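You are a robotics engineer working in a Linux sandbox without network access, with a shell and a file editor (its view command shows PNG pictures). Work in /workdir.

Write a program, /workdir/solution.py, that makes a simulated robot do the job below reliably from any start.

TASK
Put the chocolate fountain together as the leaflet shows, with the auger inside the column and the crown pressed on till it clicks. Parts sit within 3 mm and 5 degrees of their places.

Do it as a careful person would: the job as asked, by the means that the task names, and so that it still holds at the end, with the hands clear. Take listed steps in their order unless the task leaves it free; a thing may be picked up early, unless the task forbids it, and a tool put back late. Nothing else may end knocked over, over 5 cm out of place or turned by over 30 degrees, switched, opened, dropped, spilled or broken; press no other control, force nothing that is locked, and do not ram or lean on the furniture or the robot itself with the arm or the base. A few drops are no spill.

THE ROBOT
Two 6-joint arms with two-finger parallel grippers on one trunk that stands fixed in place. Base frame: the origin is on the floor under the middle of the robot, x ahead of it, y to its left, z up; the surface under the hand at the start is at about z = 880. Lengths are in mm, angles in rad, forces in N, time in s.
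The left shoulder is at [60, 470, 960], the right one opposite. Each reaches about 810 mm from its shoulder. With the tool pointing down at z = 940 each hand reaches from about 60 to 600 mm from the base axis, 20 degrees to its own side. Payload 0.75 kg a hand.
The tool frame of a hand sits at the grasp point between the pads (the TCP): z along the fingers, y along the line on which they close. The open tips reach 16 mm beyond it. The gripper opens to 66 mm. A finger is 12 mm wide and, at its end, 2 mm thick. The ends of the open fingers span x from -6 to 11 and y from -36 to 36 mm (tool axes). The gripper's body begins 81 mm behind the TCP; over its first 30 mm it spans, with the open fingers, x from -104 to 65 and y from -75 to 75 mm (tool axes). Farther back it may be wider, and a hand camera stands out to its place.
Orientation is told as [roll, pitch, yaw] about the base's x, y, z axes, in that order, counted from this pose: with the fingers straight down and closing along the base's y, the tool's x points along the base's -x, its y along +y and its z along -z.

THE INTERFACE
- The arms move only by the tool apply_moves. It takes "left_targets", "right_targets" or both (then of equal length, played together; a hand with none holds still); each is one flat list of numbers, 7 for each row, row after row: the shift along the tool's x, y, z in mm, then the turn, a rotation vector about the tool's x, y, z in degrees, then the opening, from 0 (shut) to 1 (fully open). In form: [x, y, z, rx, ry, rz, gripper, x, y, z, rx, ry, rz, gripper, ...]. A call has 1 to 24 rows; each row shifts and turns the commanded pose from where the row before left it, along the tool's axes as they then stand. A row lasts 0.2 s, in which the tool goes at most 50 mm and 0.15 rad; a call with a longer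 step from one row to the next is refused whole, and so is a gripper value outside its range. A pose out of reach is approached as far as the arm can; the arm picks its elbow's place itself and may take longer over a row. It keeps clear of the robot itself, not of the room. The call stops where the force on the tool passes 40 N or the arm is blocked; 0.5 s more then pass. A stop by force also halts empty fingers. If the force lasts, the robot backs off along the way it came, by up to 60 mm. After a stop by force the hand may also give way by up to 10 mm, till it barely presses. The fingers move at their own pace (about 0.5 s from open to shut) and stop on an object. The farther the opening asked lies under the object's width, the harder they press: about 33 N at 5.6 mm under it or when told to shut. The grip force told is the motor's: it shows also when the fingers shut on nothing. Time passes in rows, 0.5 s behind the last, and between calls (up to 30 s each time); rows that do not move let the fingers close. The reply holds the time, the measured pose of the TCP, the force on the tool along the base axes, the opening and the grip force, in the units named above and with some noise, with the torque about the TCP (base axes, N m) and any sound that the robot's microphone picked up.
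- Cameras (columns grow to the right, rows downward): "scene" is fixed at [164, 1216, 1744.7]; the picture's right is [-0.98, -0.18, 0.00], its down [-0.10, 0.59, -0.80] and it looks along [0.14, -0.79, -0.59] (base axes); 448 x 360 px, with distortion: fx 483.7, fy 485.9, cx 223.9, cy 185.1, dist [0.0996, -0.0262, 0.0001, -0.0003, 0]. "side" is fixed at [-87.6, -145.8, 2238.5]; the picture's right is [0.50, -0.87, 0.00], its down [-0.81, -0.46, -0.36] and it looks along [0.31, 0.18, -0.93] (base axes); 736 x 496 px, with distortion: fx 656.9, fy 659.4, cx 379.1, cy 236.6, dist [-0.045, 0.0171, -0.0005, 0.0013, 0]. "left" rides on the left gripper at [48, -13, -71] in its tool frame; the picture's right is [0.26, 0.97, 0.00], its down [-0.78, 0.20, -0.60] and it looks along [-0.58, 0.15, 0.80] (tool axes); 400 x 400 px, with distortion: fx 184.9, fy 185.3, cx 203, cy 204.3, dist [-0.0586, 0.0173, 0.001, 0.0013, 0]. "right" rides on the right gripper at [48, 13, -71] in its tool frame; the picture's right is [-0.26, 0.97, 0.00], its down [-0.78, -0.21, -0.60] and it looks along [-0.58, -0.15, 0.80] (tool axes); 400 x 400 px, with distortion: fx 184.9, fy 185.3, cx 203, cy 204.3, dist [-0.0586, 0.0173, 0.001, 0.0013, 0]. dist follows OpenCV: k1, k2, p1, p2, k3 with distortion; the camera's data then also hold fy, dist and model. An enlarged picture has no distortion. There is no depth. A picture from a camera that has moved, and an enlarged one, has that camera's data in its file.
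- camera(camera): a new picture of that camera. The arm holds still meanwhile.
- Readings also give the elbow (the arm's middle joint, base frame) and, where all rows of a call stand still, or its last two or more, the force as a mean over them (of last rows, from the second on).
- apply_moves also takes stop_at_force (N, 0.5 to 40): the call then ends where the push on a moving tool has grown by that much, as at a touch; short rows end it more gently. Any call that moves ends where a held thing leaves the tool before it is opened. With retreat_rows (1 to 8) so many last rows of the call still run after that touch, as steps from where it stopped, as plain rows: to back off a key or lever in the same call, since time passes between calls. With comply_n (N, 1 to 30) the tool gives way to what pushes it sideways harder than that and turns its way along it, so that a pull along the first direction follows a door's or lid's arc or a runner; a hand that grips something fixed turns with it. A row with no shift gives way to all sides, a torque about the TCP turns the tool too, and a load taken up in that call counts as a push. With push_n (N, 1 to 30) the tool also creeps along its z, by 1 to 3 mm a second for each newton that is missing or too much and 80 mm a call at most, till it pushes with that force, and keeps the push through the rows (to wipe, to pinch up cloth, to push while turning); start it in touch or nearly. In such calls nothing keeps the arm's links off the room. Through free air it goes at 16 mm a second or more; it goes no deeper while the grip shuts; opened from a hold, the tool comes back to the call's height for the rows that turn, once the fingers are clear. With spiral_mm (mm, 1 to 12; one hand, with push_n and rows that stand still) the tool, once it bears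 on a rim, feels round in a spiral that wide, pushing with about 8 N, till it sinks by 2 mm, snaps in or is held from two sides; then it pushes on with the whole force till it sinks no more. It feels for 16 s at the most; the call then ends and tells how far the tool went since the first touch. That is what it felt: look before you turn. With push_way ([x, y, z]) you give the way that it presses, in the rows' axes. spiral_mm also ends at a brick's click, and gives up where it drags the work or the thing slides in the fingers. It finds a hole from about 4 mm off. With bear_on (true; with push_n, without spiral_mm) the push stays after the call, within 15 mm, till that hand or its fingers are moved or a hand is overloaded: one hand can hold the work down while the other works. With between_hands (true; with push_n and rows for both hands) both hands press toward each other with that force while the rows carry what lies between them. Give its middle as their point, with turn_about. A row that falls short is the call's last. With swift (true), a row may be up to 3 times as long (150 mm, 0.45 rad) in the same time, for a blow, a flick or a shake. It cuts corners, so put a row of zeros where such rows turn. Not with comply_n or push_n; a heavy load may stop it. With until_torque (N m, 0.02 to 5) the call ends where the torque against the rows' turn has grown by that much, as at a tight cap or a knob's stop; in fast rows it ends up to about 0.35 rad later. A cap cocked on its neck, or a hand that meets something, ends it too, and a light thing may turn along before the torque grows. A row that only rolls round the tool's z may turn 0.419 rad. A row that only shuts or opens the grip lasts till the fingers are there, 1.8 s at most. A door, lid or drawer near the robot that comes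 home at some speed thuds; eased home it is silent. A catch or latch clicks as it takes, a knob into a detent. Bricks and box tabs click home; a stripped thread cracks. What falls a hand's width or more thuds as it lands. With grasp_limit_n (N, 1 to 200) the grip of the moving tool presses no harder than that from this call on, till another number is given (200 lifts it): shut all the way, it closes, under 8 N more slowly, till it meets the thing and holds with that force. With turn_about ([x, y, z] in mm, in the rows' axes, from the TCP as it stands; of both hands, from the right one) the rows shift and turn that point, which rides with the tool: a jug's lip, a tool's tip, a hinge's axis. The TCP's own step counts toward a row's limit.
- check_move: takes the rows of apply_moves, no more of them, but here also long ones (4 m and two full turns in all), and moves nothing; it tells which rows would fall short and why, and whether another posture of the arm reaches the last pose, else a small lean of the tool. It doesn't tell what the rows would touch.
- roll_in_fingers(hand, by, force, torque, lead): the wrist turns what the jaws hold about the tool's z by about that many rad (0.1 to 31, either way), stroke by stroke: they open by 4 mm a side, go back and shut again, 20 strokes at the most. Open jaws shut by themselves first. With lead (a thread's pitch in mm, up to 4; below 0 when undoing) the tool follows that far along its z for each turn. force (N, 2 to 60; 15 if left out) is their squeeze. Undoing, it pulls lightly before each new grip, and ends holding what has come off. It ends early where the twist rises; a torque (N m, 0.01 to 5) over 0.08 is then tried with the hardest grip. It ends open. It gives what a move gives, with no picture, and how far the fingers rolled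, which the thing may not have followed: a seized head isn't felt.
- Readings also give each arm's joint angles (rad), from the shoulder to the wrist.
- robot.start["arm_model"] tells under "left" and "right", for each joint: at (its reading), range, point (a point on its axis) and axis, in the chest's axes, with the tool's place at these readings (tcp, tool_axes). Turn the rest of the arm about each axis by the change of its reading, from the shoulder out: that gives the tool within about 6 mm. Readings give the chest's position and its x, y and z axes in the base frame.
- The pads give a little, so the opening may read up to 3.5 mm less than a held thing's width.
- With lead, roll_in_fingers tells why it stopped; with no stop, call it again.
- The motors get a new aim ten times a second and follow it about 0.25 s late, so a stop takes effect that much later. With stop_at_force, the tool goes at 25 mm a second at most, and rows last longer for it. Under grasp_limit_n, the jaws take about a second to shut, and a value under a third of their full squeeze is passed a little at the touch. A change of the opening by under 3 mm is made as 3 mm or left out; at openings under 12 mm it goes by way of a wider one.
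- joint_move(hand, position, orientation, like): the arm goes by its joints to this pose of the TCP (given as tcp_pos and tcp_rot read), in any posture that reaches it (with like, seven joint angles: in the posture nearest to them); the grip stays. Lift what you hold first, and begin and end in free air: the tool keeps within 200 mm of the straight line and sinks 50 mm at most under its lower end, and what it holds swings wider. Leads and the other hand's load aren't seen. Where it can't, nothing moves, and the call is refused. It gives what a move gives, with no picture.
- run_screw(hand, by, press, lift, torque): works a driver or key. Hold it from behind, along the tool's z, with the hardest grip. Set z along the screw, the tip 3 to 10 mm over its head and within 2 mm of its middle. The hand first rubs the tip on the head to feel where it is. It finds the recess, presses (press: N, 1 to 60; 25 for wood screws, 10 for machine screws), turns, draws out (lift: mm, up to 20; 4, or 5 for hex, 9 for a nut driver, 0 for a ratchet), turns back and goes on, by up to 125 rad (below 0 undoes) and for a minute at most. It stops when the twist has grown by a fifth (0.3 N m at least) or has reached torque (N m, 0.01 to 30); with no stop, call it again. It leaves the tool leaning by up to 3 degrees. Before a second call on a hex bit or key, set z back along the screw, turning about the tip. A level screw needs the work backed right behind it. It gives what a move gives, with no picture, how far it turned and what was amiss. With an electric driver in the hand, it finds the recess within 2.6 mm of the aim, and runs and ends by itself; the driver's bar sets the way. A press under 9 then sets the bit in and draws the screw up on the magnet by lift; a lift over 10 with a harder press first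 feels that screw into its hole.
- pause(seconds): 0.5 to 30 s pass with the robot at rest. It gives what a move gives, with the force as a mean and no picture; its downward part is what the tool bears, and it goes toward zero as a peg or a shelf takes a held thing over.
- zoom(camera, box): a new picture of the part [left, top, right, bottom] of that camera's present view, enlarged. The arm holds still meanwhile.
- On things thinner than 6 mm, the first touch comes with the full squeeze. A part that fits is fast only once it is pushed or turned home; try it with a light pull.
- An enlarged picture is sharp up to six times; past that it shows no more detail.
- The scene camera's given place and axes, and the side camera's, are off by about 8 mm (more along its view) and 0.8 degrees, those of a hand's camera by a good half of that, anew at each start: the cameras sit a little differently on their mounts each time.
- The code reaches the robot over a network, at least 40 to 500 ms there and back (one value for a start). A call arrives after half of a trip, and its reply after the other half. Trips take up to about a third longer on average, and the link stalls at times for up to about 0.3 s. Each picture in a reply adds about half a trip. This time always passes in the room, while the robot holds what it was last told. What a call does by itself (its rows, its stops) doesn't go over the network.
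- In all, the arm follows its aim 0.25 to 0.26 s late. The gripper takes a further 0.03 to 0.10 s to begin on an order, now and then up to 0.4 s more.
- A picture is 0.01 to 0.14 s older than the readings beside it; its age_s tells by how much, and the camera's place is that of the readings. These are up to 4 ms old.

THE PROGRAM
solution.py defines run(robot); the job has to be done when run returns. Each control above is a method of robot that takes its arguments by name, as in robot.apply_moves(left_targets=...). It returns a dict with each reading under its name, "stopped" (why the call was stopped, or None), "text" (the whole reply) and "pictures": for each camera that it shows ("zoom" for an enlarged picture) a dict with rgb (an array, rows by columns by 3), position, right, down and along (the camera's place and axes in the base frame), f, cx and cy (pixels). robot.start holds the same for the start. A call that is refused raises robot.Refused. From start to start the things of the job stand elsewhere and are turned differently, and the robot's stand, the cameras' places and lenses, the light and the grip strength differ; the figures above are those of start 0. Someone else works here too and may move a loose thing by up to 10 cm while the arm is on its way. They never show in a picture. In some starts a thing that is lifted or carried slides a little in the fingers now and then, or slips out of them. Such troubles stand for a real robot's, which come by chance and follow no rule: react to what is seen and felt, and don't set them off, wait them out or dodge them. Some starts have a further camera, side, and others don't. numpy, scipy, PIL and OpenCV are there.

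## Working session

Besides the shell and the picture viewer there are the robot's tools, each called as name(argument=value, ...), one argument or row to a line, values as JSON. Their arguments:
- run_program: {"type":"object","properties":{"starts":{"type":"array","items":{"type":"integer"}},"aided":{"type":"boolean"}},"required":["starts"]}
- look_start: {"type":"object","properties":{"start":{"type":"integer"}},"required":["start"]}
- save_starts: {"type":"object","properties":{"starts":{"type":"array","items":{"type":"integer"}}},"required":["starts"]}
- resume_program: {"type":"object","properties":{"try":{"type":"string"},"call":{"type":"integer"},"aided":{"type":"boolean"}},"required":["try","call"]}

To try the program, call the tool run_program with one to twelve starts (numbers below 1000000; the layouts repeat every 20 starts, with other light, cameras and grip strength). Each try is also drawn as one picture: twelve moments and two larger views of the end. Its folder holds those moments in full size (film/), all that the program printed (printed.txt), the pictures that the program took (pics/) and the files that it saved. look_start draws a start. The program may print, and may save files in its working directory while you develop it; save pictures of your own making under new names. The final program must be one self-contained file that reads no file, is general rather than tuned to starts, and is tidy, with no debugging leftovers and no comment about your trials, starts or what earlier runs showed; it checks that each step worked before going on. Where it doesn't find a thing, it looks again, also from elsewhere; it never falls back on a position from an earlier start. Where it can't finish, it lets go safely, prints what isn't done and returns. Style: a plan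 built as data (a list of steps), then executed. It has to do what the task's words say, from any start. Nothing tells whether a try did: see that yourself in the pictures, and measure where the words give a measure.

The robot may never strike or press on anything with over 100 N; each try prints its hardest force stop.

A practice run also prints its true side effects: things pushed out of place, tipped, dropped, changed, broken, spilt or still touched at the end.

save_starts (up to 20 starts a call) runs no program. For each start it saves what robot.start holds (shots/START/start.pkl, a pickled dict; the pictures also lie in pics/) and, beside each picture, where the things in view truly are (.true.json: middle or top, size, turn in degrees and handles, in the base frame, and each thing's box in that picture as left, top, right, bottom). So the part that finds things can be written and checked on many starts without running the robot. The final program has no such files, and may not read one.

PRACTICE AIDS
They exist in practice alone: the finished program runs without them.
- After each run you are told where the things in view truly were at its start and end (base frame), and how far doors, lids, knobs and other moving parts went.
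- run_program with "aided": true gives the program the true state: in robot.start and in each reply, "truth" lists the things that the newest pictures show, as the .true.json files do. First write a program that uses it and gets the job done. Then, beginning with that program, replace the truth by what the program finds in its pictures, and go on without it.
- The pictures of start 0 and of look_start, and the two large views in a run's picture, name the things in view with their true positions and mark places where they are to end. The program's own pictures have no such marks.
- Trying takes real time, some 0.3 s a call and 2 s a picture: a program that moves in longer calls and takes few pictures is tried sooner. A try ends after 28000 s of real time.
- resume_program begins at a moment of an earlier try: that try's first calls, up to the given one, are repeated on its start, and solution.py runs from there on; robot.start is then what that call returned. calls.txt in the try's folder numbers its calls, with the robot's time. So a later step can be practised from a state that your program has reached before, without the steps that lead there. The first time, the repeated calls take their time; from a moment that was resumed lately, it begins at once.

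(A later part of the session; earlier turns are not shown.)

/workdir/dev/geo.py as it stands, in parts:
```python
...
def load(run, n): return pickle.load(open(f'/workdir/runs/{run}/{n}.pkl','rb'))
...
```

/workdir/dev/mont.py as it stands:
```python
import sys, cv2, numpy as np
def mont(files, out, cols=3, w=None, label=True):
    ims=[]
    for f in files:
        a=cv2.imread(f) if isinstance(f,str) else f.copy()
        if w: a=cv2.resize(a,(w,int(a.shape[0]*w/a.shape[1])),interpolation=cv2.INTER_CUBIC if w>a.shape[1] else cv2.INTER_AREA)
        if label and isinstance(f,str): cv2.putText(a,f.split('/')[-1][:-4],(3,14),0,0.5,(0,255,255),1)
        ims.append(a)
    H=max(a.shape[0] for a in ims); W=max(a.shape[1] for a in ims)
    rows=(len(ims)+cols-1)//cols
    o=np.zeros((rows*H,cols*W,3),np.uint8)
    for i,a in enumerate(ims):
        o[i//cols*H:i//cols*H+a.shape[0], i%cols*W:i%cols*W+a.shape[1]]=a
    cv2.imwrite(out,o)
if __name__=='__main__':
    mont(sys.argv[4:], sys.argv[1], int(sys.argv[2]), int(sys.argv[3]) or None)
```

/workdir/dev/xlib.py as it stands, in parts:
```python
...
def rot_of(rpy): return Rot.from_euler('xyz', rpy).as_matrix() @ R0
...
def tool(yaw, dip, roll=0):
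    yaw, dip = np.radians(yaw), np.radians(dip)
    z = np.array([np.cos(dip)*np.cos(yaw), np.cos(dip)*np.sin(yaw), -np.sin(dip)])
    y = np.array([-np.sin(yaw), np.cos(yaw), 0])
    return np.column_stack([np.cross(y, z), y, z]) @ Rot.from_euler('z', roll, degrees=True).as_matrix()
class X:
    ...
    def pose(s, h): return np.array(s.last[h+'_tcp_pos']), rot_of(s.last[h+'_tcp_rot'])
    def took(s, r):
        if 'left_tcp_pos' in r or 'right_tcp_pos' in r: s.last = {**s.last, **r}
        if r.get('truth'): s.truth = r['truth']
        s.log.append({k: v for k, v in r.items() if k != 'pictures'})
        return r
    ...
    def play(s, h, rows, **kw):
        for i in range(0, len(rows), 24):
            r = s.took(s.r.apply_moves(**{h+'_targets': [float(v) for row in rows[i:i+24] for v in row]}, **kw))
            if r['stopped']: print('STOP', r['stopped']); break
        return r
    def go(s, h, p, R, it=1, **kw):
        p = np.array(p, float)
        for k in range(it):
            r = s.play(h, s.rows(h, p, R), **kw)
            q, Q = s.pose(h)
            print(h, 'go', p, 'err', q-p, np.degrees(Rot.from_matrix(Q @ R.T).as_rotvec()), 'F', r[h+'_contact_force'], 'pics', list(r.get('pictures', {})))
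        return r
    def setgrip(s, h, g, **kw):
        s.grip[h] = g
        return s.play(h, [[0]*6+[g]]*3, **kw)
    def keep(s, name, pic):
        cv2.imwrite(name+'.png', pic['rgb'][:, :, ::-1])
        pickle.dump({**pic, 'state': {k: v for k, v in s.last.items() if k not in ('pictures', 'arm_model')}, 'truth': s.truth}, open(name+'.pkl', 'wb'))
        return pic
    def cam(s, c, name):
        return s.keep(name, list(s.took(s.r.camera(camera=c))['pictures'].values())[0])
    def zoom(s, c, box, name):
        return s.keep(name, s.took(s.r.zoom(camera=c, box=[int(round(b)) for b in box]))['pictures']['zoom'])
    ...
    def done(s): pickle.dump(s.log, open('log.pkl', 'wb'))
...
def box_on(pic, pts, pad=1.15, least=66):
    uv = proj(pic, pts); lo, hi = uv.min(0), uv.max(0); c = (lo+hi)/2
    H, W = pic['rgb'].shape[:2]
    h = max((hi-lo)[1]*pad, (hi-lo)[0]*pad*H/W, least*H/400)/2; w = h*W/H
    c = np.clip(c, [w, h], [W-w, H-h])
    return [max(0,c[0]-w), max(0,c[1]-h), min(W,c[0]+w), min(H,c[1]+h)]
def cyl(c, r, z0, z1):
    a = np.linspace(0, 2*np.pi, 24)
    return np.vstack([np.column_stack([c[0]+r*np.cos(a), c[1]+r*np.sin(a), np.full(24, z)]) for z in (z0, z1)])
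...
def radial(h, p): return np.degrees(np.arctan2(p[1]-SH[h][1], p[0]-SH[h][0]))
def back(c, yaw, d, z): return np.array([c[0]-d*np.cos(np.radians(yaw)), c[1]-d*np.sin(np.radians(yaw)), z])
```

View /workdir/dev/m.png

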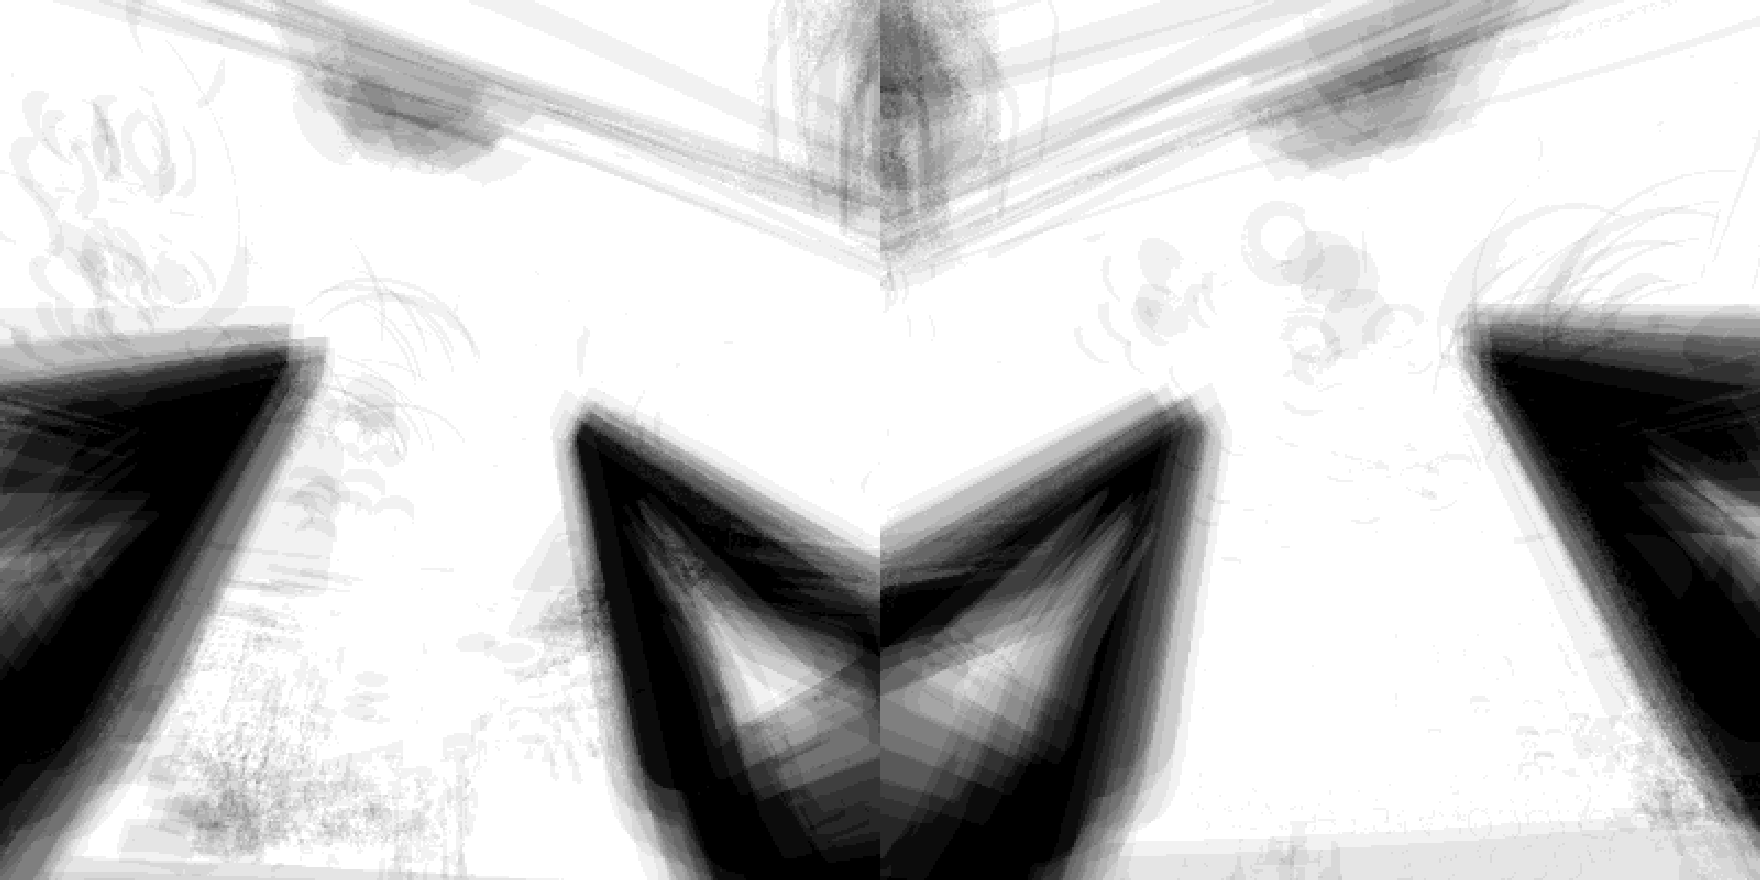

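```bash
cd /workdir/dev; cat > k1.py <<'EOF'
import pickle, numpy as np
from xlib import *
from scipy.optimize import least_squares
st=pickle.load(open('../shots/0/start.pkl','rb'))
J=[0,1,3,4,5,6]
def mk(st,h):
    m=st['arm_model'][h]; at=np.array(m['at'])[J]; pts=np.array(m['point'])[J]+[0,0,960]; ax=np.array(m['axis'])[J]; ax/=np.linalg.norm(ax,axis=1)[:,None]
    tcp=np.array(m['tcp'])+[0,0,960]; R=np.array(m['tool_axes']).T
    def fk(q):
        Q=np.eye(3); t=np.zeros(3)
        for a,p,d in zip(ax,pts,q-at):
            r=Rot.from_rotvec(a*d).as_matrix(); t=t+Q@(p-r@p); Q=Q@r
        return Q@tcp+t,Q@R
    return fk
for h in ('left','right'):
    fk=mk(st,h); E=[]
    for r in pickle.load(open('../runs/005_start0/log.pkl','rb')):
        if h+'_tcp_pos' in r:
            p,R=fk(np.array(r[h+'_joint angles'])[J]); E.append(np.r_[p-r[h+'_tcp_pos'],1000*Rot.from_matrix(R@rot_of(r[h+'_tcp_rot']).T).as_rotvec()])
    print(h,np.mean(E,0),np.std(E,0),np.abs(E).max(0))
    p,R=fk(np.zeros(6)); print(p,R)
import glob
for n in 'base base_0 base_1 basefar large crown crown_0 crowntop'.split():
    p=pickle.load(open(f'../runs/005_start0/{n}.pkl','rb')); d=p['state']; h='right'
    R=rot_of(d[h+'_tcp_rot']); print(n,R.T@(p['position']-d[h+'_tcp_pos']),np.round(1000*R.T@p['along']))
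fk=mk(st,'left')
def ik(p,R,q): return least_squares(lambda q:np.r_[fk(q)[0]-p,200*Rot.from_matrix(fk(q)[1]@R.T).as_rotvec()],q).x
L=pickle.load(open('../runs/004_start0/log.pkl','rb'))
p=np.array(L[0]['left_tcp_pos']); R=rot_of([0,0,0]); q0=np.array(L[0]['left_joint angles'])[J]
for d,r in zip([(0,0,0)]+[(2,0,0)]*5+[(-2,0,0)]*5+[(0,2,0)]*5+[(0,-2,0)]*5+[(0,0,2)]*5+[(0,0,-2)]*5,L):
    p=p+R@d; qc=ik(p,R,q0); qm=ik(np.array(r['left_tcp_pos']),rot_of(r['left_tcp_rot']),q0)
    print(d,np.round(1000*(qm-q0),1),np.round(1000*(qc-qm),1))
EOF
python3 k1.py
```

```text
left [ 0.06 -0.01  0.03  0.32 -0.2   0.08] [0.17 0.23 0.22 1.04 0.86 1.08] [0.42 0.58 0.46 1.95 1.95 2.91]
[ 119.52  470.03 1759.75] [[ 1.  0. -0.]
 [-0.  1. -0.]
 [ 0. -0.  1.]]
right [ 0.    0.04  0.06  0.52  0.11 -0.4 ] [0.22 0.21 0.24 0.78 0.91 1.02] [0.44 0.54 0.55 2.3  1.64 2.65]
[ 119.48 -469.98 1759.76] [[ 1. -0. -0.]
 [ 0.  1.  0.]
 [ 0. -0.  1.]]
base [ 48.02  11.85 -70.58] [-576. -152.  803.]
base_0 [ 48.08  11.85 -70.5 ] [-576. -152.  803.]
base_1 [ 48.17  11.72 -70.45] [-576. -152.  803.]
basefar [ 49.37  12.03 -70.99] [-574. -154.  804.]
large [ 48.66  11.91 -70.1 ] [-579. -154.  801.]
crown [ 48.37  12.23 -69.85] [-579. -154.  801.]
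crown_0 [ 48.49  12.19 -69.8 ] [-579. -154.  801.]
crowntop [ 46.94  12.21 -71.64] [-571. -154.  806.]
(0, 0, 0) [ 0.7  1.  -1.6 -0.7 -0.3  0.5] [ -0.6 -14.7  19.1   1.3 -24.4   1.7]
(2, 0, 0) [ 0.9  0.7 -1.3 -0.7 -0.3  0.7] [  3.2 -19.2  25.    1.3 -25.7   5.6]
(2, 0, 0) [ 0.3  0.1  2.7  0.2 -1.6  0.4] [  7.8 -23.3  27.1   0.4 -25.9  10. ]
(2, 0, 0) [ 5.  -1.8 11.8 -1.3 -2.3  4.6] [  7.2 -26.   24.    1.9 -26.5   9.9]
(2, 0, 0) [ 9.6 -7.3 19.  -1.2 -4.   9.2] [  6.7 -25.2  22.8   1.8 -26.1   9.3]
(2, 0, 0) [ 14.4 -12.8  25.9  -1.1  -5.3  14.1] [  6.  -24.3  21.8   1.6 -26.1   8.6]
(-2, 0, 0) [ 14.4 -12.8  25.9  -1.1  -5.3  14.1] [  1.9 -19.7  15.9   1.6 -24.8   4.5]
(-2, 0, 0) [ 14.3 -13.   25.8  -1.1  -5.1  13.9] [ -2.  -14.8  10.    1.6 -23.7   0.5]
(-2, 0, 0) [ 12.7 -14.2  23.8  -0.1  -6.3  11.7] [ -4.6  -9.    6.    0.6 -21.2  -1.3]
(-2, 0, 0) [  9.8 -13.2  16.9  -1.2  -3.9   7.5] [ -5.7  -5.3   6.8   1.8 -22.2  -1.2]
(-2, 0, 0) [ 8.  -6.8  8.6 -1.3 -1.9  5.7] [ -8.   -6.9   8.9   1.8 -22.7  -3.5]
(0, 2, 0) [ 4.5 -6.3  7.3 -1.3 -1.1  2.2] [ -7.9 -13.   17.5   1.9 -25.2  -3.3]
(0, 2, 0) [-0.3 -7.7 10.  -0.1 -4.  -2.3] [ -6.5 -17.2  21.9   0.7 -23.9  -2.3]
(0, 2, 0) [-5.  -7.1 10.   0.  -1.8 -6. ] [ -5.3 -23.4  29.1   0.5 -27.8  -2.1]
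(0, 2, 0) [ -8.   -5.9  13.1  -0.4  -1.  -10.2] [ -5.8 -30.   33.    1.  -30.1  -1.4]
(0, 2, 0) [-10.9 -12.2  21.3  -0.5  -2.9 -13.1] [ -6.5 -29.1  31.8   1.1 -29.7  -2. ]
(0, -2, 0) [-11.  -12.6  22.1  -0.5  -3.4 -13.2] [ -2.8 -23.3  24.    1.1 -27.7   1.7]
(0, -2, 0) [-10.7 -13.   22.3  -1.3  -3.8 -13. ] [  0.4 -17.4  16.8   1.8 -25.7   4.9]
(0, -2, 0) [-10.7 -12.9  21.8  -1.3  -3.4 -13. ] [  3.8 -12.   10.2   1.8 -24.5   8.4]
(0, -2, 0) [-7.6 -9.9 12.7 -2.2 -2.2 -8.2] [  4.2  -9.4  12.1   2.8 -24.1   7. ]
(0, -2, 0) [-3.4 -5.8  7.3 -2.1 -0.9 -1.9] [  3.4  -7.9  10.2   2.7 -23.7   4.2]
(0, 0, 2) [-3.6 -5.1  6.3 -0.8 -2.1 -3.8] [  3.6 -10.4  20.3   1.4 -29.9   6.1]
(0, 0, 2) [ -3.8  -5.    6.8  -0.7 -10.5  -3.9] [  3.8 -12.2  28.8   1.2 -28.8   6.2]
(0, 0, 2) [ -3.9  -5.7  14.6  -0.7 -17.6  -4. ] [  3.9 -13.1  30.    1.2 -29.    6.2]
(0, 0, 2) [ -3.5  -5.3  28.9  -1.  -27.2  -3.7] [  3.6 -15.   24.5   1.6 -26.7   6. ]
(0, 0, 2) [ -3.5  -3.8  30.7  -1.  -30.5  -3.7] [  3.5 -17.9  31.4   1.6 -30.6   5.9]
(0, 0, -2) [ -3.4  -2.3  29.7  -0.8 -28.3  -3.5] [  3.4 -18.   23.7   1.4 -25.6   5.8]
(0, 0, -2) [ -3.4  -4.7  26.8  -1.2 -19.4  -2.7] [  3.4 -14.   17.7   1.8 -27.2   4.9]
(0, 0, -2) [ -2.8  -4.4  24.   -0.4 -16.2  -1.9] [  2.8 -12.8  11.7   1.  -23.1   4.2]
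(0, 0, -2) [-3.3 -3.6 14.  -0.6 -8.5 -3.4] [  3.3 -11.9  12.7   1.1 -23.5   5.7]
(0, 0, -2) [-2.9 -4.1  5.7 -0.8 -2.5 -3.1] [  3.   -9.6  11.8   1.4 -22.1   5.4]
```

```bash
cd /workdir; cat >> dev/xlib.py <<'EOF'
def now_cam(x, h):
    s = x.r.start; p0 = s['pictures'][h]; Ra = rot_of(s[h+'_tcp_rot']); p, R = x.pose(h); D = R @ Ra.T
    return {**p0, 'position': p + D @ (p0['position']-s[h+'_tcp_pos']), 'right': D@p0['right'], 'down': D@p0['down'], 'along': D@p0['along']}
EOF
cat > dev/e3.py <<'EOF'
def run(robot):
    x = X(robot)
    T = {t['name']: np.array(t['centre']) for t in robot.start['truth']}
    b = T['fountain base']
    x.go('left', [300,400,1130], tool(0,80))
    x.go('right', [300,-400,1100], tool(0,60))
    for h in ('left','right'):
        for g in (1,.7,.4,.15):
            x.setgrip(h,g)
            x.zoom(h,[100,110,300,310],f'f_{h}_{int(g*100)}')
            if g in (1,.4): x.cam(h,f'ff_{h}_{int(g*100)}')
        x.setgrip(h,1)
    n = 0
    for h, sgn in (('left',1),('right',-1)):
        other = T['fountain basin'] if h=='left' else T['large fountain tier']
        rr, hh = (92,36) if h=='left' else (66,36)
        poses = []
        for tgt,r,z0,z1,name in ((other,rr,885,885+hh,'basin' if h=='left' else 'large'),(b,82,880,992,'base')):
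            y0 = radial(h,tgt)
            for dy,dip,d,z,roll in ((0,85,40,1120,0),(0,60,120,1120,0),(35*sgn,70,80,1130,0),(0,45,120,1130,25),(25*sgn,45,130,1130,-25),(0,55,200,1220,0),(0,80,120,1120,0),(0,35,170,1140,0)):
                if name=='large': z -= 100
                poses.append((back(tgt,y0+dy,d,z),tool(y0+dy,dip,roll),tgt,r,z0,z1,name))
        for p,R,tgt,r,z0,z1,name in poses:
            rows = x.rows(h,p,R)
            try:
                rep = x.play(h, rows)
            except robot.Refused as e:
                print('refused', e); continue
            if 'out of reach' in rep['text']: print('short', name, p)
            c = now_cam(x,h)
            try:
                pic = x.took(robot.zoom(camera=h, box=[int(round(v)) for v in box_on(c, cyl(tgt,r+15,z0,z1))]))['pictures']['zoom']
            except robot.Refused as e:
                print('refused', e); continue
            a = x.pose(h)
            x.took(robot.pause(seconds=0.5))
            pic['target'] = (name,tgt); pic['hand']=h
            x.keep(f'k_{n:02d}', pic); n += 1
            q,Q = x.pose(h)
            print(h,name,'creep',q-a[0],'mount',Q.T@(pic['position']-q),np.round(1000*Q.T@pic['along']))
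        x.go(h,[230,sgn*420,1180],tool(0,60))
    x.done()
EOF
cat dev/xlib.py dev/e3.py > solution.py
```

```text
(no output)
```

run_program(
  starts=[0,3,9],
  aided=true,
)

```text
start 0: the program ran to its end; ended at 137 s after 122 calls; force stops 0; side effects: none; picture: runs/006_start0/film.png
truly, at the start (base frame, mm): fountain base middle [390.0, 150.0, 936.0], turned -90.0 degrees; fountain basin middle [345.0, 473.0, 903.0], turned -87.0 degrees; fountain auger middle [299.0, 331.0, 961.0], turned -87.0 degrees; fountain column middle [564.0, 185.0, 966.0], turned 108.0 degrees; large fountain tier middle [402.0, -51.0, 903.0], turned -90.0 degrees; medium fountain tier middle [304.0, -160.0, 902.0], turned -90.0 degrees; small fountain tier middle [426.0, -199.0, 901.0], turned -90.0 degrees; fountain crown middle [285.0, -30.0, 899.0], turned -90.0 degrees; blue tray middle [360.0, -115.0, 886.0], turned -90.0 degrees; leaflet middle [578.0, -115.0, 1013.0], turned -90.0 degrees; blue tray middle [355.0, 433.0, 891.0], turned -87.0 degrees; kitchen scale tare button middle [514.0, 485.0, 899.0], slid to -0.0 (shut 0.0, open 2.0); chocolate chip jar middle [727.0, 129.0, 1236.0], turned -90.0 degrees; jar lid middle [550.0, -380.0, 972.0], turned -80.0 degrees; cracker bag middle [727.0, 202.0, 994.0], turned -90.0 degrees
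truly, at the end (base frame, mm): fountain base middle [390.0, 150.0, 936.0], turned -90.0 degrees; fountain basin middle [345.0, 473.0, 903.0], turned -87.0 degrees; fountain auger middle [299.0, 331.0, 961.0], turned -87.0 degrees; fountain column middle [564.0, 185.0, 966.0], turned 108.0 degrees; large fountain tier middle [402.0, -51.0, 903.0], turned -90.0 degrees; medium fountain tier middle [304.0, -160.0, 902.0], turned -90.0 degrees; small fountain tier middle [426.0, -199.0, 901.0], turned -90.0 degrees; fountain crown middle [285.0, -30.0, 899.0], turned -90.0 degrees; blue tray middle [355.0, 433.0, 891.0], turned -87.0 degrees; jar lid middle [550.0, -380.0, 972.0], turned -80.0 degrees; kitchen scale tare button middle [514.0, 485.0, 899.0], slid to -0.0 (shut 0.0, open 2.0); popping corn jar middle [550.0, -380.0, 927.0], turned -80.0 degrees; ramekin middle [370.0, 710.0, 903.0], turned -90.0 degrees; blue tray middle [360.0, -115.0, 886.0], turned -90.0 degrees
truly, parts that move: kitchen scale tare button slides from 0 (shut) to 2 (open) mm: -0 at the start, -0 to -0 on the way, -0 at the end; top right pantry counter drawer slides from 0 (shut) to 705 (open) mm: 0 at the start, 0 to 0 on the way, 0 at the end
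48 -71.7 ] [-578.  146.  803.]
short base [ 303.85  233.54 1120.  ]
left base creep [ 0.  -0.1  0.1] mount [ 46.73 -12.66 -71.56] [-578.  153.  802.]
short base [ 311.01  162.68 1130.  ]
left base creep [ 0.1 -0.2  0.2] mount [ 46.66 -12.74 -71.5 ] [-577.  151.  803.]
short base [ 303.85  233.54 1130.  ]
left base creep [ 0.  -0.1  0.1] mount [ 46.74 -12.46 -71.84] [-576.  152.  803.]
short base [ 267.17  192.58 1130.  ]
left base creep [ 0.  -0.1  0.2] mount [ 46.98 -12.77 -71.55] [-577.  152.  802.]
short base [ 246.42  289.23 1220.  ]
left base creep [ 0.  -0.1  0.2] mount [ 46.58 -12.71 -71.62] [-578.  153.  802.]
short base [ 303.85  233.54 1120.  ]
left base creep [ 0.  -0.1  0.2] mount [ 46.58 -12.66 -71.59] [-577.  154.  802.]
short base [ 267.96  268.34 1140.  ]
left base creep [-0.6 -1.5  0.1] mount [ 46.7  -12.64 -71.82] [-577.  151.  802.]
left go [ 230.  420. 1180.] err [-16.4 -21.9 -39.9] [  3.08 -17.95  -8.71] F [-8.4, 1.8, -1.1] pics []
right large creep [1.  1.4 0.5] mount [ 48.14  12.08 -70.83] [-576. -153.  803.]
right large creep [-0.5 -0.7 -0.1] mount [ 47.73  12.45 -70.11] [-576. -154.  803.]
right large creep [0.5 0.3 0.4] mount [ 48.32  11.62 -70.78] [-578. -147.  803.]
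right large creep [-0.3 -0.3 -0.5] mount [ 47.59  12.32 -70.78] [-577. -154.  802.]
right large creep [ 0.9 -0.1  0.4] mount [ 48.43  11.73 -70.91] [-576. -153.  803.]
right large creep [-1.3  0.7  0.7] mount [ 48.71  12.28 -70.58] [-576. -155.  803.]
right large creep [0.9 0.  0.1] mount [ 48.44  12.43 -70.74] [-580. -150.  800.]
right large creep [-0.1 -0.6 -0.1] mount [ 47.94  12.06 -70.81] [-578. -153.  801.]
short base [ 371.21  114.69 1120.  ]
right base creep [-0.1  0.3  3.5] mount [ 48.13  12.02 -70.28] [-576. -154.  803.]
right base creep [-0.3  0.2 -1. ] mount [ 48.16  11.99 -70.53] [-577. -156.  802.]
short base [ 318.7   113.71 1130.  ]
right base creep [-0.2 -0.3  4.3] mount [ 47.8   12.15 -71.01] [-577. -154.  802.]
right base creep [ 0.1 -0.1  0.2] mount [ 47.84  12.47 -70.56] [-576. -154.  803.]
right base creep [0.5 0.  0.5] mount [ 48.26  12.03 -70.66] [-576. -154.  803.]
right base creep [-1.  -0.8  1.6] mount [ 48.03  12.32 -70.18] [-577. -154.  802.]
short base [ 333.62   44.07 1120.  ]
right base creep [ 0.  -0.1  1.1] mount [ 48.    12.25 -70.92] [-576. -153.  803.]
right base creep [ 0.  -0.2 -0.1] mount [ 47.99  11.81 -70.64] [-578. -152.  802.]
right go [ 230. -420. 1180.] err [-3.5 -3.7 -6.8] [ 1.64  0.19 -0.38] F [-0.3, 0.0, -2.7] pics []

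start 3: the program ran to its end; ended at 160 s after 122 calls; force stops 0; side effects: none; picture: runs/006_start3/film.png
truly, at the start (base frame, mm): fountain base middle [390.0, 50.0, 936.0], turned -90.0 degrees; fountain basin middle [342.0, 361.0, 903.0], turned -94.0 degrees; fountain auger middle [281.0, 225.0, 961.0], turned -94.0 degrees; fountain column middle [598.0, 110.0, 966.0], turned 35.0 degrees; large fountain tier middle [393.0, -144.0, 903.0], turned -91.0 degrees; medium fountain tier middle [293.0, -251.0, 902.0], turned -91.0 degrees; small fountain tier middle [414.0, -292.0, 901.0], turned -91.0 degrees; fountain crown middle [277.0, -120.0, 899.0], turned -91.0 degrees; blue tray middle [350.0, -207.0, 886.0], turned -91.0 degrees; blue tray middle [347.0, 321.0, 891.0], turned -94.0 degrees; leaflet middle [578.0, -215.0, 1013.0], turned -90.0 degrees
truly, at the end (base frame, mm): fountain base middle [390.0, 50.0, 936.0], turned -90.0 degrees; fountain basin middle [342.0, 361.0, 903.0], turned -94.0 degrees; fountain auger middle [281.0, 225.0, 961.0], turned -94.0 degrees; fountain column middle [598.0, 110.0, 966.0], turned 35.0 degrees; large fountain tier middle [393.0, -144.0, 903.0], turned -91.0 degrees; medium fountain tier middle [293.0, -251.0, 902.0], turned -91.0 degrees; small fountain tier middle [414.0, -292.0, 901.0], turned -91.0 degrees; fountain crown middle [277.0, -120.0, 899.0], turned -91.0 degrees; blue tray middle [347.0, 321.0, 891.0], turned -94.0 degrees; ramekin middle [370.0, 610.0, 903.0], turned -90.0 degrees; jar lid middle [550.0, -480.0, 972.0], turned -80.0 degrees; blue tray middle [350.0, -207.0, 886.0], turned -91.0 degrees; kitchen scale tare button middle [514.0, 385.0, 899.0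], slid to -0.0 (shut 0.0, open 2.0); popping corn jar middle [550.0, -480.0, 927.0], turned -80.0 degrees; ramekin middle [500.0, 620.0, 903.0], turned -90.0 degrees
truly, parts that move: kitchen scale tare button slides from 0 (shut) to 2 (open) mm: -0 at the start, -0 to -0 on the way, -0 at the end; top right pantry counter drawer slides from 0 (shut) to 705 (open) mm: 0 at the start, 0 to 0 on the way, 0 at the end
576.  152.  803.]
short basin [ 230.07  404.26 1120.  ]
left basin creep [-0.1 -0.2  0.1] mount [ 46.65 -12.59 -71.42] [-578.  153.  802.]
short basin [ 183.43  422.29 1140.  ]
left basin creep [0.2 0.  0. ] mount [ 46.39 -12.4  -71.92] [-576.  154.  803.]
left base creep [ 0.1 -0.7  1.1] mount [ 46.77 -12.53 -71.54] [-576.  153.  803.]
left base creep [-0.7  0.2 -0.8] mount [ 46.6  -12.67 -71.57] [-577.  154.  802.]
left base creep [-0.3 -0.1  0.6] mount [ 46.77 -12.56 -71.64] [-577.  152.  803.]
left base creep [-0.6 -0.2 -0.6] mount [ 46.39 -12.74 -71.76] [-577.  154.  802.]
left base creep [ 0.3 -0.1  0.5] mount [ 46.75 -12.65 -71.49] [-577.  155.  802.]
left base creep [-0.3 -0.2  0.5] mount [ 46.73 -12.2  -71.48] [-576.  152.  803.]
left base creep [ 0.4 -0.3  0.3] mount [ 46.86 -12.65 -71.33] [-577.  152.  802.]
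left base creep [-0.3  0.  -0.2] mount [ 46.3  -12.5  -71.91] [-578.  153.  801.]
left go [ 230.  420. 1180.] err [-2.6 -0.8 -5. ] [-0.6   0.09 -0.23] F [-0.7, -0.3, -4.1] pics []
right large creep [0.6 0.9 0.3] mount [ 48.22  11.95 -71.26] [-576. -153.  803.]
right large creep [-0.8 -1.  -1.1] mount [ 47.83  12.45 -70.95] [-577. -153.  802.]
right large creep [0.3 0.5 0.8] mount [ 48.23  11.73 -70.35] [-577. -154.  802.]
right large creep [-0.7  0.4 -0.6] mount [ 47.77  12.39 -70.93] [-577. -153.  802.]
right large creep [0.3 0.2 0.4] mount [ 48.52  11.85 -70.6 ] [-577. -151.  803.]
right large creep [-1.4  0.7  0.7] mount [ 48.16  12.32 -70.59] [-576. -154.  803.]
right large creep [ 0.6  0.5 -0.3] mount [ 48.16  12.   -70.58] [-575. -152.  804.]
right large creep [ 0.1 -1.4  0.2] mount [ 47.43  12.43 -70.11] [-576. -151.  804.]
short base [ 368.57   16.23 1120.  ]
right base creep [-0.1  0.2  0.5] mount [ 48.07  11.72 -70.54] [-577. -154.  802.]
right base creep [-0.3 -0.2 -1. ] mount [ 48.08  12.02 -70.76] [-577. -153.  802.]
short base [ 316.14   19.26 1130.  ]
right base creep [0.  0.  0.1] mount [ 48.    12.02 -70.72] [-576. -152.  803.]
right base creep [-0.1 -0.3 -0.4] mount [ 47.82  12.15 -70.6 ] [-578. -151.  802.]
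right base creep [0.7 0.3 0.7] mount [ 48.22  12.09 -70.72] [-576. -153.  803.]
right base creep [-1.1  0.   0.8] mount [ 48.15  12.02 -70.55] [-576. -153.  803.]
right base creep [0.2 0.3 0.3] mount [ 48.16  12.36 -70.8 ] [-577. -154.  802.]
right base creep [-0.2  0.1 -0.8] mount [ 47.9   11.92 -70.9 ] [-576. -153.  803.]
right go [ 230. -420. 1180.] err [-2.6 -0.7 -4.3] [ 0.94 -0.03  0.03] F [0.4, 0.7, -2.9] pics []

start 9: the program ran to its end; ended at 148 s after 122 calls; force stops 0; side effects: none; picture: runs/006_start9/film.png
truly, at the start (base frame, mm): fountain base middle [440.0, 50.0, 936.0], turned -90.0 degrees; fountain basin middle [388.0, 370.0, 903.0], turned -90.0 degrees; fountain auger middle [336.0, 230.0, 961.0], turned -90.0 degrees; fountain column middle [601.0, 69.0, 966.0], turned 21.0 degrees; large fountain tier middle [427.0, -145.0, 903.0], turned -88.0 degrees; medium fountain tier middle [332.0, -257.0, 902.0], turned -88.0 degrees; small fountain tier middle [455.0, -293.0, 901.0], turned -88.0 degrees; fountain crown middle [294.0, -126.0, 899.0], turned -88.0 degrees; blue tray middle [387.0, -210.0, 886.0], turned -88.0 degrees; blue tray middle [396.0, 330.0, 891.0], turned -90.0 degrees; leaflet middle [628.0, -215.0, 1013.0], turned -90.0 degrees
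truly, at the end (base frame, mm): fountain base middle [440.0, 50.0, 936.0], turned -90.0 degrees; fountain basin middle [388.0, 370.0, 903.0], turned -90.0 degrees; fountain auger middle [336.0, 230.0, 961.0], turned -90.0 degrees; fountain column middle [601.0, 69.0, 966.0], turned 21.0 degrees; large fountain tier middle [427.0, -145.0, 903.0], turned -88.0 degrees; medium fountain tier middle [332.0, -257.0, 902.0], turned -88.0 degrees; small fountain tier middle [455.0, -293.0, 901.0], turned -88.0 degrees; fountain crown middle [294.0, -126.0, 899.0], turned -88.0 degrees; blue tray middle [396.0, 330.0, 891.0], turned -90.0 degrees; ramekin middle [420.0, 610.0, 903.0], turned -90.0 degrees; blue tray middle [387.0, -210.0, 886.0], turned -88.0 degrees; jar lid middle [600.0, -480.0, 972.0], turned -80.0 degrees; kitchen scale tare button middle [564.0, 385.0, 899.0], slid to -0.0 (shut 0.0, open 2.0)
truly, parts that move: kitchen scale tare button slides from 0 (shut) to 2 (open) mm: -0 at the start, -0 to -0 on the way, -0 at the end
2.  803.]
left basin creep [ 0.3  0.  -0.7] mount [ 46.46 -12.52 -71.87] [-577.  151.  803.]
left basin creep [ 0.1  0.  -0.1] mount [ 46.57 -12.7  -71.61] [-577.  152.  802.]
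short base [ 413.16   79.66 1120.  ]
left base creep [-0.1 -0.2 -2.1] mount [ 46.58 -12.45 -72.01] [-578.  153.  802.]
left base creep [-0.4  0.4  0. ] mount [ 46.43 -12.66 -71.71] [-577.  153.  802.]
left base creep [0.2 0.1 0.6] mount [ 46.66 -12.6  -71.85] [-577.  152.  803.]
left base creep [-0.4 -0.2 -0.2] mount [ 46.57 -12.69 -71.51] [-578.  150.  802.]
left base creep [ 0.1 -0.1  0.1] mount [ 46.76 -12.47 -71.67] [-577.  153.  802.]
left base creep [-0.4  0.2  1.2] mount [ 46.88 -12.73 -71.6 ] [-576.  152.  803.]
left base creep [ 1.1 -0.4  0.4] mount [ 46.73 -12.64 -71.41] [-579.  150.  801.]
left base creep [-0.1  0.2 -0.4] mount [ 46.73 -12.53 -71.75] [-577.  153.  802.]
left go [ 230.  420. 1180.] err [-2.5  1.2 -4.9] [-0.94 -0.43  0.03] F [-0.8, -0.4, -2.0] pics []
right large creep [0.4 0.5 0.3] mount [ 48.37  12.25 -70.77] [-577. -154.  802.]
right large creep [-0.5 -0.5 -0.5] mount [ 47.53  12.07 -71.13] [-576. -155.  802.]
right large creep [-0.1  0.   0.8] mount [ 48.09  11.94 -70.54] [-576. -153.  803.]
right large creep [-1.2  0.   0.5] mount [ 47.56  12.21 -70.74] [-576. -154.  803.]
right large creep [0.4 0.5 0.3] mount [ 48.34  11.78 -70.53] [-577. -155.  802.]
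right large creep [-1.6  0.1  0.6] mount [ 48.04  11.97 -70.88] [-577. -153.  802.]
right large creep [ 0.8  0.5 -0.2] mount [ 48.1   12.01 -70.57] [-576. -154.  803.]
right large creep [-0.1  0.2 -0.1] mount [ 47.73  12.02 -70.88] [-577. -153.  802.]
short base [ 416.4   17.7 1120. ]
right base creep [-0.1  0.2  0.1] mount [ 47.88  11.87 -70.66] [-577. -153.  803.]
right base creep [-0.3  0.2 -0.6] mount [ 47.98  12.09 -70.95] [-576. -153.  803.]
short base [ 364.29   24.16 1130.  ]
right base creep [-0.1  0.   0.2] mount [ 47.82  12.12 -70.91] [-577. -154.  802.]
right base creep [-0.8  0.3 -1.3] mount [ 47.83  12.13 -70.87] [-577. -153.  802.]
right base creep [ 0.5 -0.4  0.4] mount [ 48.11  11.63 -70.42] [-576. -152.  803.]
right base creep [-1.2  0.1  1. ] mount [ 48.26  12.29 -69.91] [-575. -155.  803.]
short base [ 369.2   -46.89 1120.  ]
right base creep [ 0.3  0.2 -0.1] mount [ 48.09  12.18 -70.99] [-576. -153.  803.]
right base creep [-0.6 -0.4  0.2] mount [ 47.9   11.93 -71.06] [-577. -154.  802.]
right go [ 230. -420. 1180.] err [-0.6 -2.4 -5.5] [ 0.79 -0.08  0.17] F [-0.3, 0.7, -2.9] pics []
```

```bash
cd /workdir/runs; ls; cat 006_start0/printed.txt
```

```text
002_start1
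003_start0
004_start0
005_start0
006_start0
006_start3
006_start9
left go [ 300.  400. 1130.] err [ 2.1 -1.9 -0.1] [-0.56  0.2  -0.04] F [3.6, -1.5, 2.8] pics []
right go [ 300. -400. 1100.] err [ 0.1  0.6 -2.2] [ 1.05  0.31 -0.09] F [0.7, 1.5, 2.0] pics []
left basin creep [ 0.  -0.1 -0.1] mount [ 46.37 -12.63 -71.52] [-577.  153.  802.]
left basin creep [-0.2 -0.1 -0.4] mount [ 46.49 -12.64 -72.12] [-577.  153.  802.]
left basin creep [ 0.3 -0.2  0.4] mount [ 46.7  -12.57 -71.62] [-576.  153.  803.]
left basin creep [ 0.3 -1.5 -0.2] mount [ 46.65 -12.67 -72.01] [-577.  154.  802.]
left basin creep [-0.1 -0.3  0.6] mount [ 46.71 -12.65 -71.31] [-578.  152.  802.]
short basin [ 145.01  470.89 1220.  ]
left basin creep [0.  0.1 0.3] mount [ 47.02 -12.46 -71.41] [-578.  152.  802.]
left basin creep [-0.1 -1.   0.6] mount [ 46.8  -12.69 -71.12] [-577.  153.  803.]
left basin creep [-0.2  0.8 -0.5] mount [ 46.41 -12.4  -71.83] [-577.  157.  802.]
short base [ 361.28  177.85 1120.  ]
left base creep [0.2 1.1 0.5] mount [ 47.17 -13.48 -71.7 ] [-578.  146.  803.]
short base [ 303.85  233.54 1120.  ]
left base creep [ 0.  -0.1  0.1] mount [ 46.73 -12.66 -71.56] [-578.  153.  802.]
short base [ 311.01  162.68 1130.  ]
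left base creep [ 0.1 -0.2  0.2] mount [ 46.66 -12.74 -71.5 ] [-577.  151.  803.]
short base [ 303.85  233.54 1130.  ]
left base creep [ 0.  -0.1  0.1] mount [ 46.74 -12.46 -71.84] [-576.  152.  803.]
short base [ 267.17  192.58 1130.  ]
left base creep [ 0.  -0.1  0.2] mount [ 46.98 -12.77 -71.55] [-577.  152.  802.]
short base [ 246.42  289.23 1220.  ]
left base creep [ 0.  -0.1  0.2] mount [ 46.58 -12.71 -71.62] [-578.  153.  802.]
short base [ 303.85  233.54 1120.  ]
left base creep [ 0.  -0.1  0.2] mount [ 46.58 -12.66 -71.59] [-577.  154.  802.]
short base [ 267.96  268.34 1140.  ]
left base creep [-0.6 -1.5  0.1] mount [ 46.7  -12.64 -71.82] [-577.  151.  802.]
left go [ 230.  420. 1180.] err [-16.4 -21.9 -39.9] [  3.08 -17.95  -8.71] F [-8.4, 1.8, -1.1] pics []
right large creep [1.  1.4 0.5] mount [ 48.14  12.08 -70.83] [-576. -153.  803.]
right large creep [-0.5 -0.7 -0.1] mount [ 47.73  12.45 -70.11] [-576. -154.  803.]
right large creep [0.5 0.3 0.4] mount [ 48.32  11.62 -70.78] [-578. -147.  803.]
right large creep [-0.3 -0.3 -0.5] mount [ 47.59  12.32 -70.78] [-577. -154.  802.]
right large creep [ 0.9 -0.1  0.4] mount [ 48.43  11.73 -70.91] [-576. -153.  803.]
right large creep [-1.3  0.7  0.7] mount [ 48.71  12.28 -70.58] [-576. -155.  803.]
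right large creep [0.9 0.  0.1] mount [ 48.44  12.43 -70.74] [-580. -150.  800.]
right large creep [-0.1 -0.6 -0.1] mount [ 47.94  12.06 -70.81] [-578. -153.  801.]
short base [ 371.21  114.69 1120.  ]
right base creep [-0.1  0.3  3.5] mount [ 48.13  12.02 -70.28] [-576. -154.  803.]
right base creep [-0.3  0.2 -1. ] mount [ 48.16  11.99 -70.53] [-577. -156.  802.]
short base [ 318.7   113.71 1130.  ]
right base creep [-0.2 -0.3  4.3] mount [ 47.8   12.15 -71.01] [-577. -154.  802.]
right base creep [ 0.1 -0.1  0.2] mount [ 47.84  12.47 -70.56] [-576. -154.  803.]
right base creep [0.5 0.  0.5] mount [ 48.26  12.03 -70.66] [-576. -154.  803.]
right base creep [-1.  -0.8  1.6] mount [ 48.03  12.32 -70.18] [-577. -154.  802.]
short base [ 333.62   44.07 1120.  ]
right base creep [ 0.  -0.1  1.1] mount [ 48.    12.25 -70.92] [-576. -153.  803.]
right base creep [ 0.  -0.2 -0.1] mount [ 47.99  11.81 -70.64] [-578. -152.  802.]
right go [ 230. -420. 1180.] err [-3.5 -3.7 -6.8] [ 1.64  0.19 -0.38] F [-0.3, 0.0, -2.7] pics []
```

```bash
cd /workdir/dev; python3 - <<'EOF'
import pickle
L=pickle.load(open('../runs/006_start0/log.pkl','rb'))
seen=None;n=0
for r in L:
    if 'left_tcp_pos' in r:
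        t=[l for l in r['text'].split('\n') if 'left hand' in l]
        if t and n<4: print(r['left_joint angles'],t[0][:260]); n+=1
EOF
python3 mont.py m.png 4 480 ../runs/006_start0/f_left_{100,70,40,15}.png ../runs/006_start0/f_right_{100,70,40,15}.png ../runs/006_start9/ff_{left,right}_{100,40}.png
```

```text
[1.754, -0.956, 0.0, 2.002, -0.841, 2.197, 1.632] left hand out of reach, approached as far as the arm can: row 5 (row 5: joint 5 at its end (1 is at the shoulder); short by 18.0 mm and 0.105 rad)
[-1.73, -1.342, 0.0, 2.239, 1.031, 2.124, -1.237] left hand out of reach, approached as far as the arm can: row 3 (row 3: joint 5 at its end (1 is at the shoulder); short by 35.0 mm and 0.122 rad)
[-1.742, -1.346, 0.0, 2.236, 1.031, 2.128, -1.239] left hand out of reach, approached as far as the arm can: row 1 (row 1: joint 5 at its end (1 is at the shoulder); short by 28.0 mm and 0.105 rad)
[-1.747, -1.353, 0.0, 2.234, 1.035, 2.131, -1.237] left hand out of reach, approached as far as the arm can: row 1 (row 1: joint 5 at its end (1 is at the shoulder); short by 37.0 mm and 0.07 rad)
```

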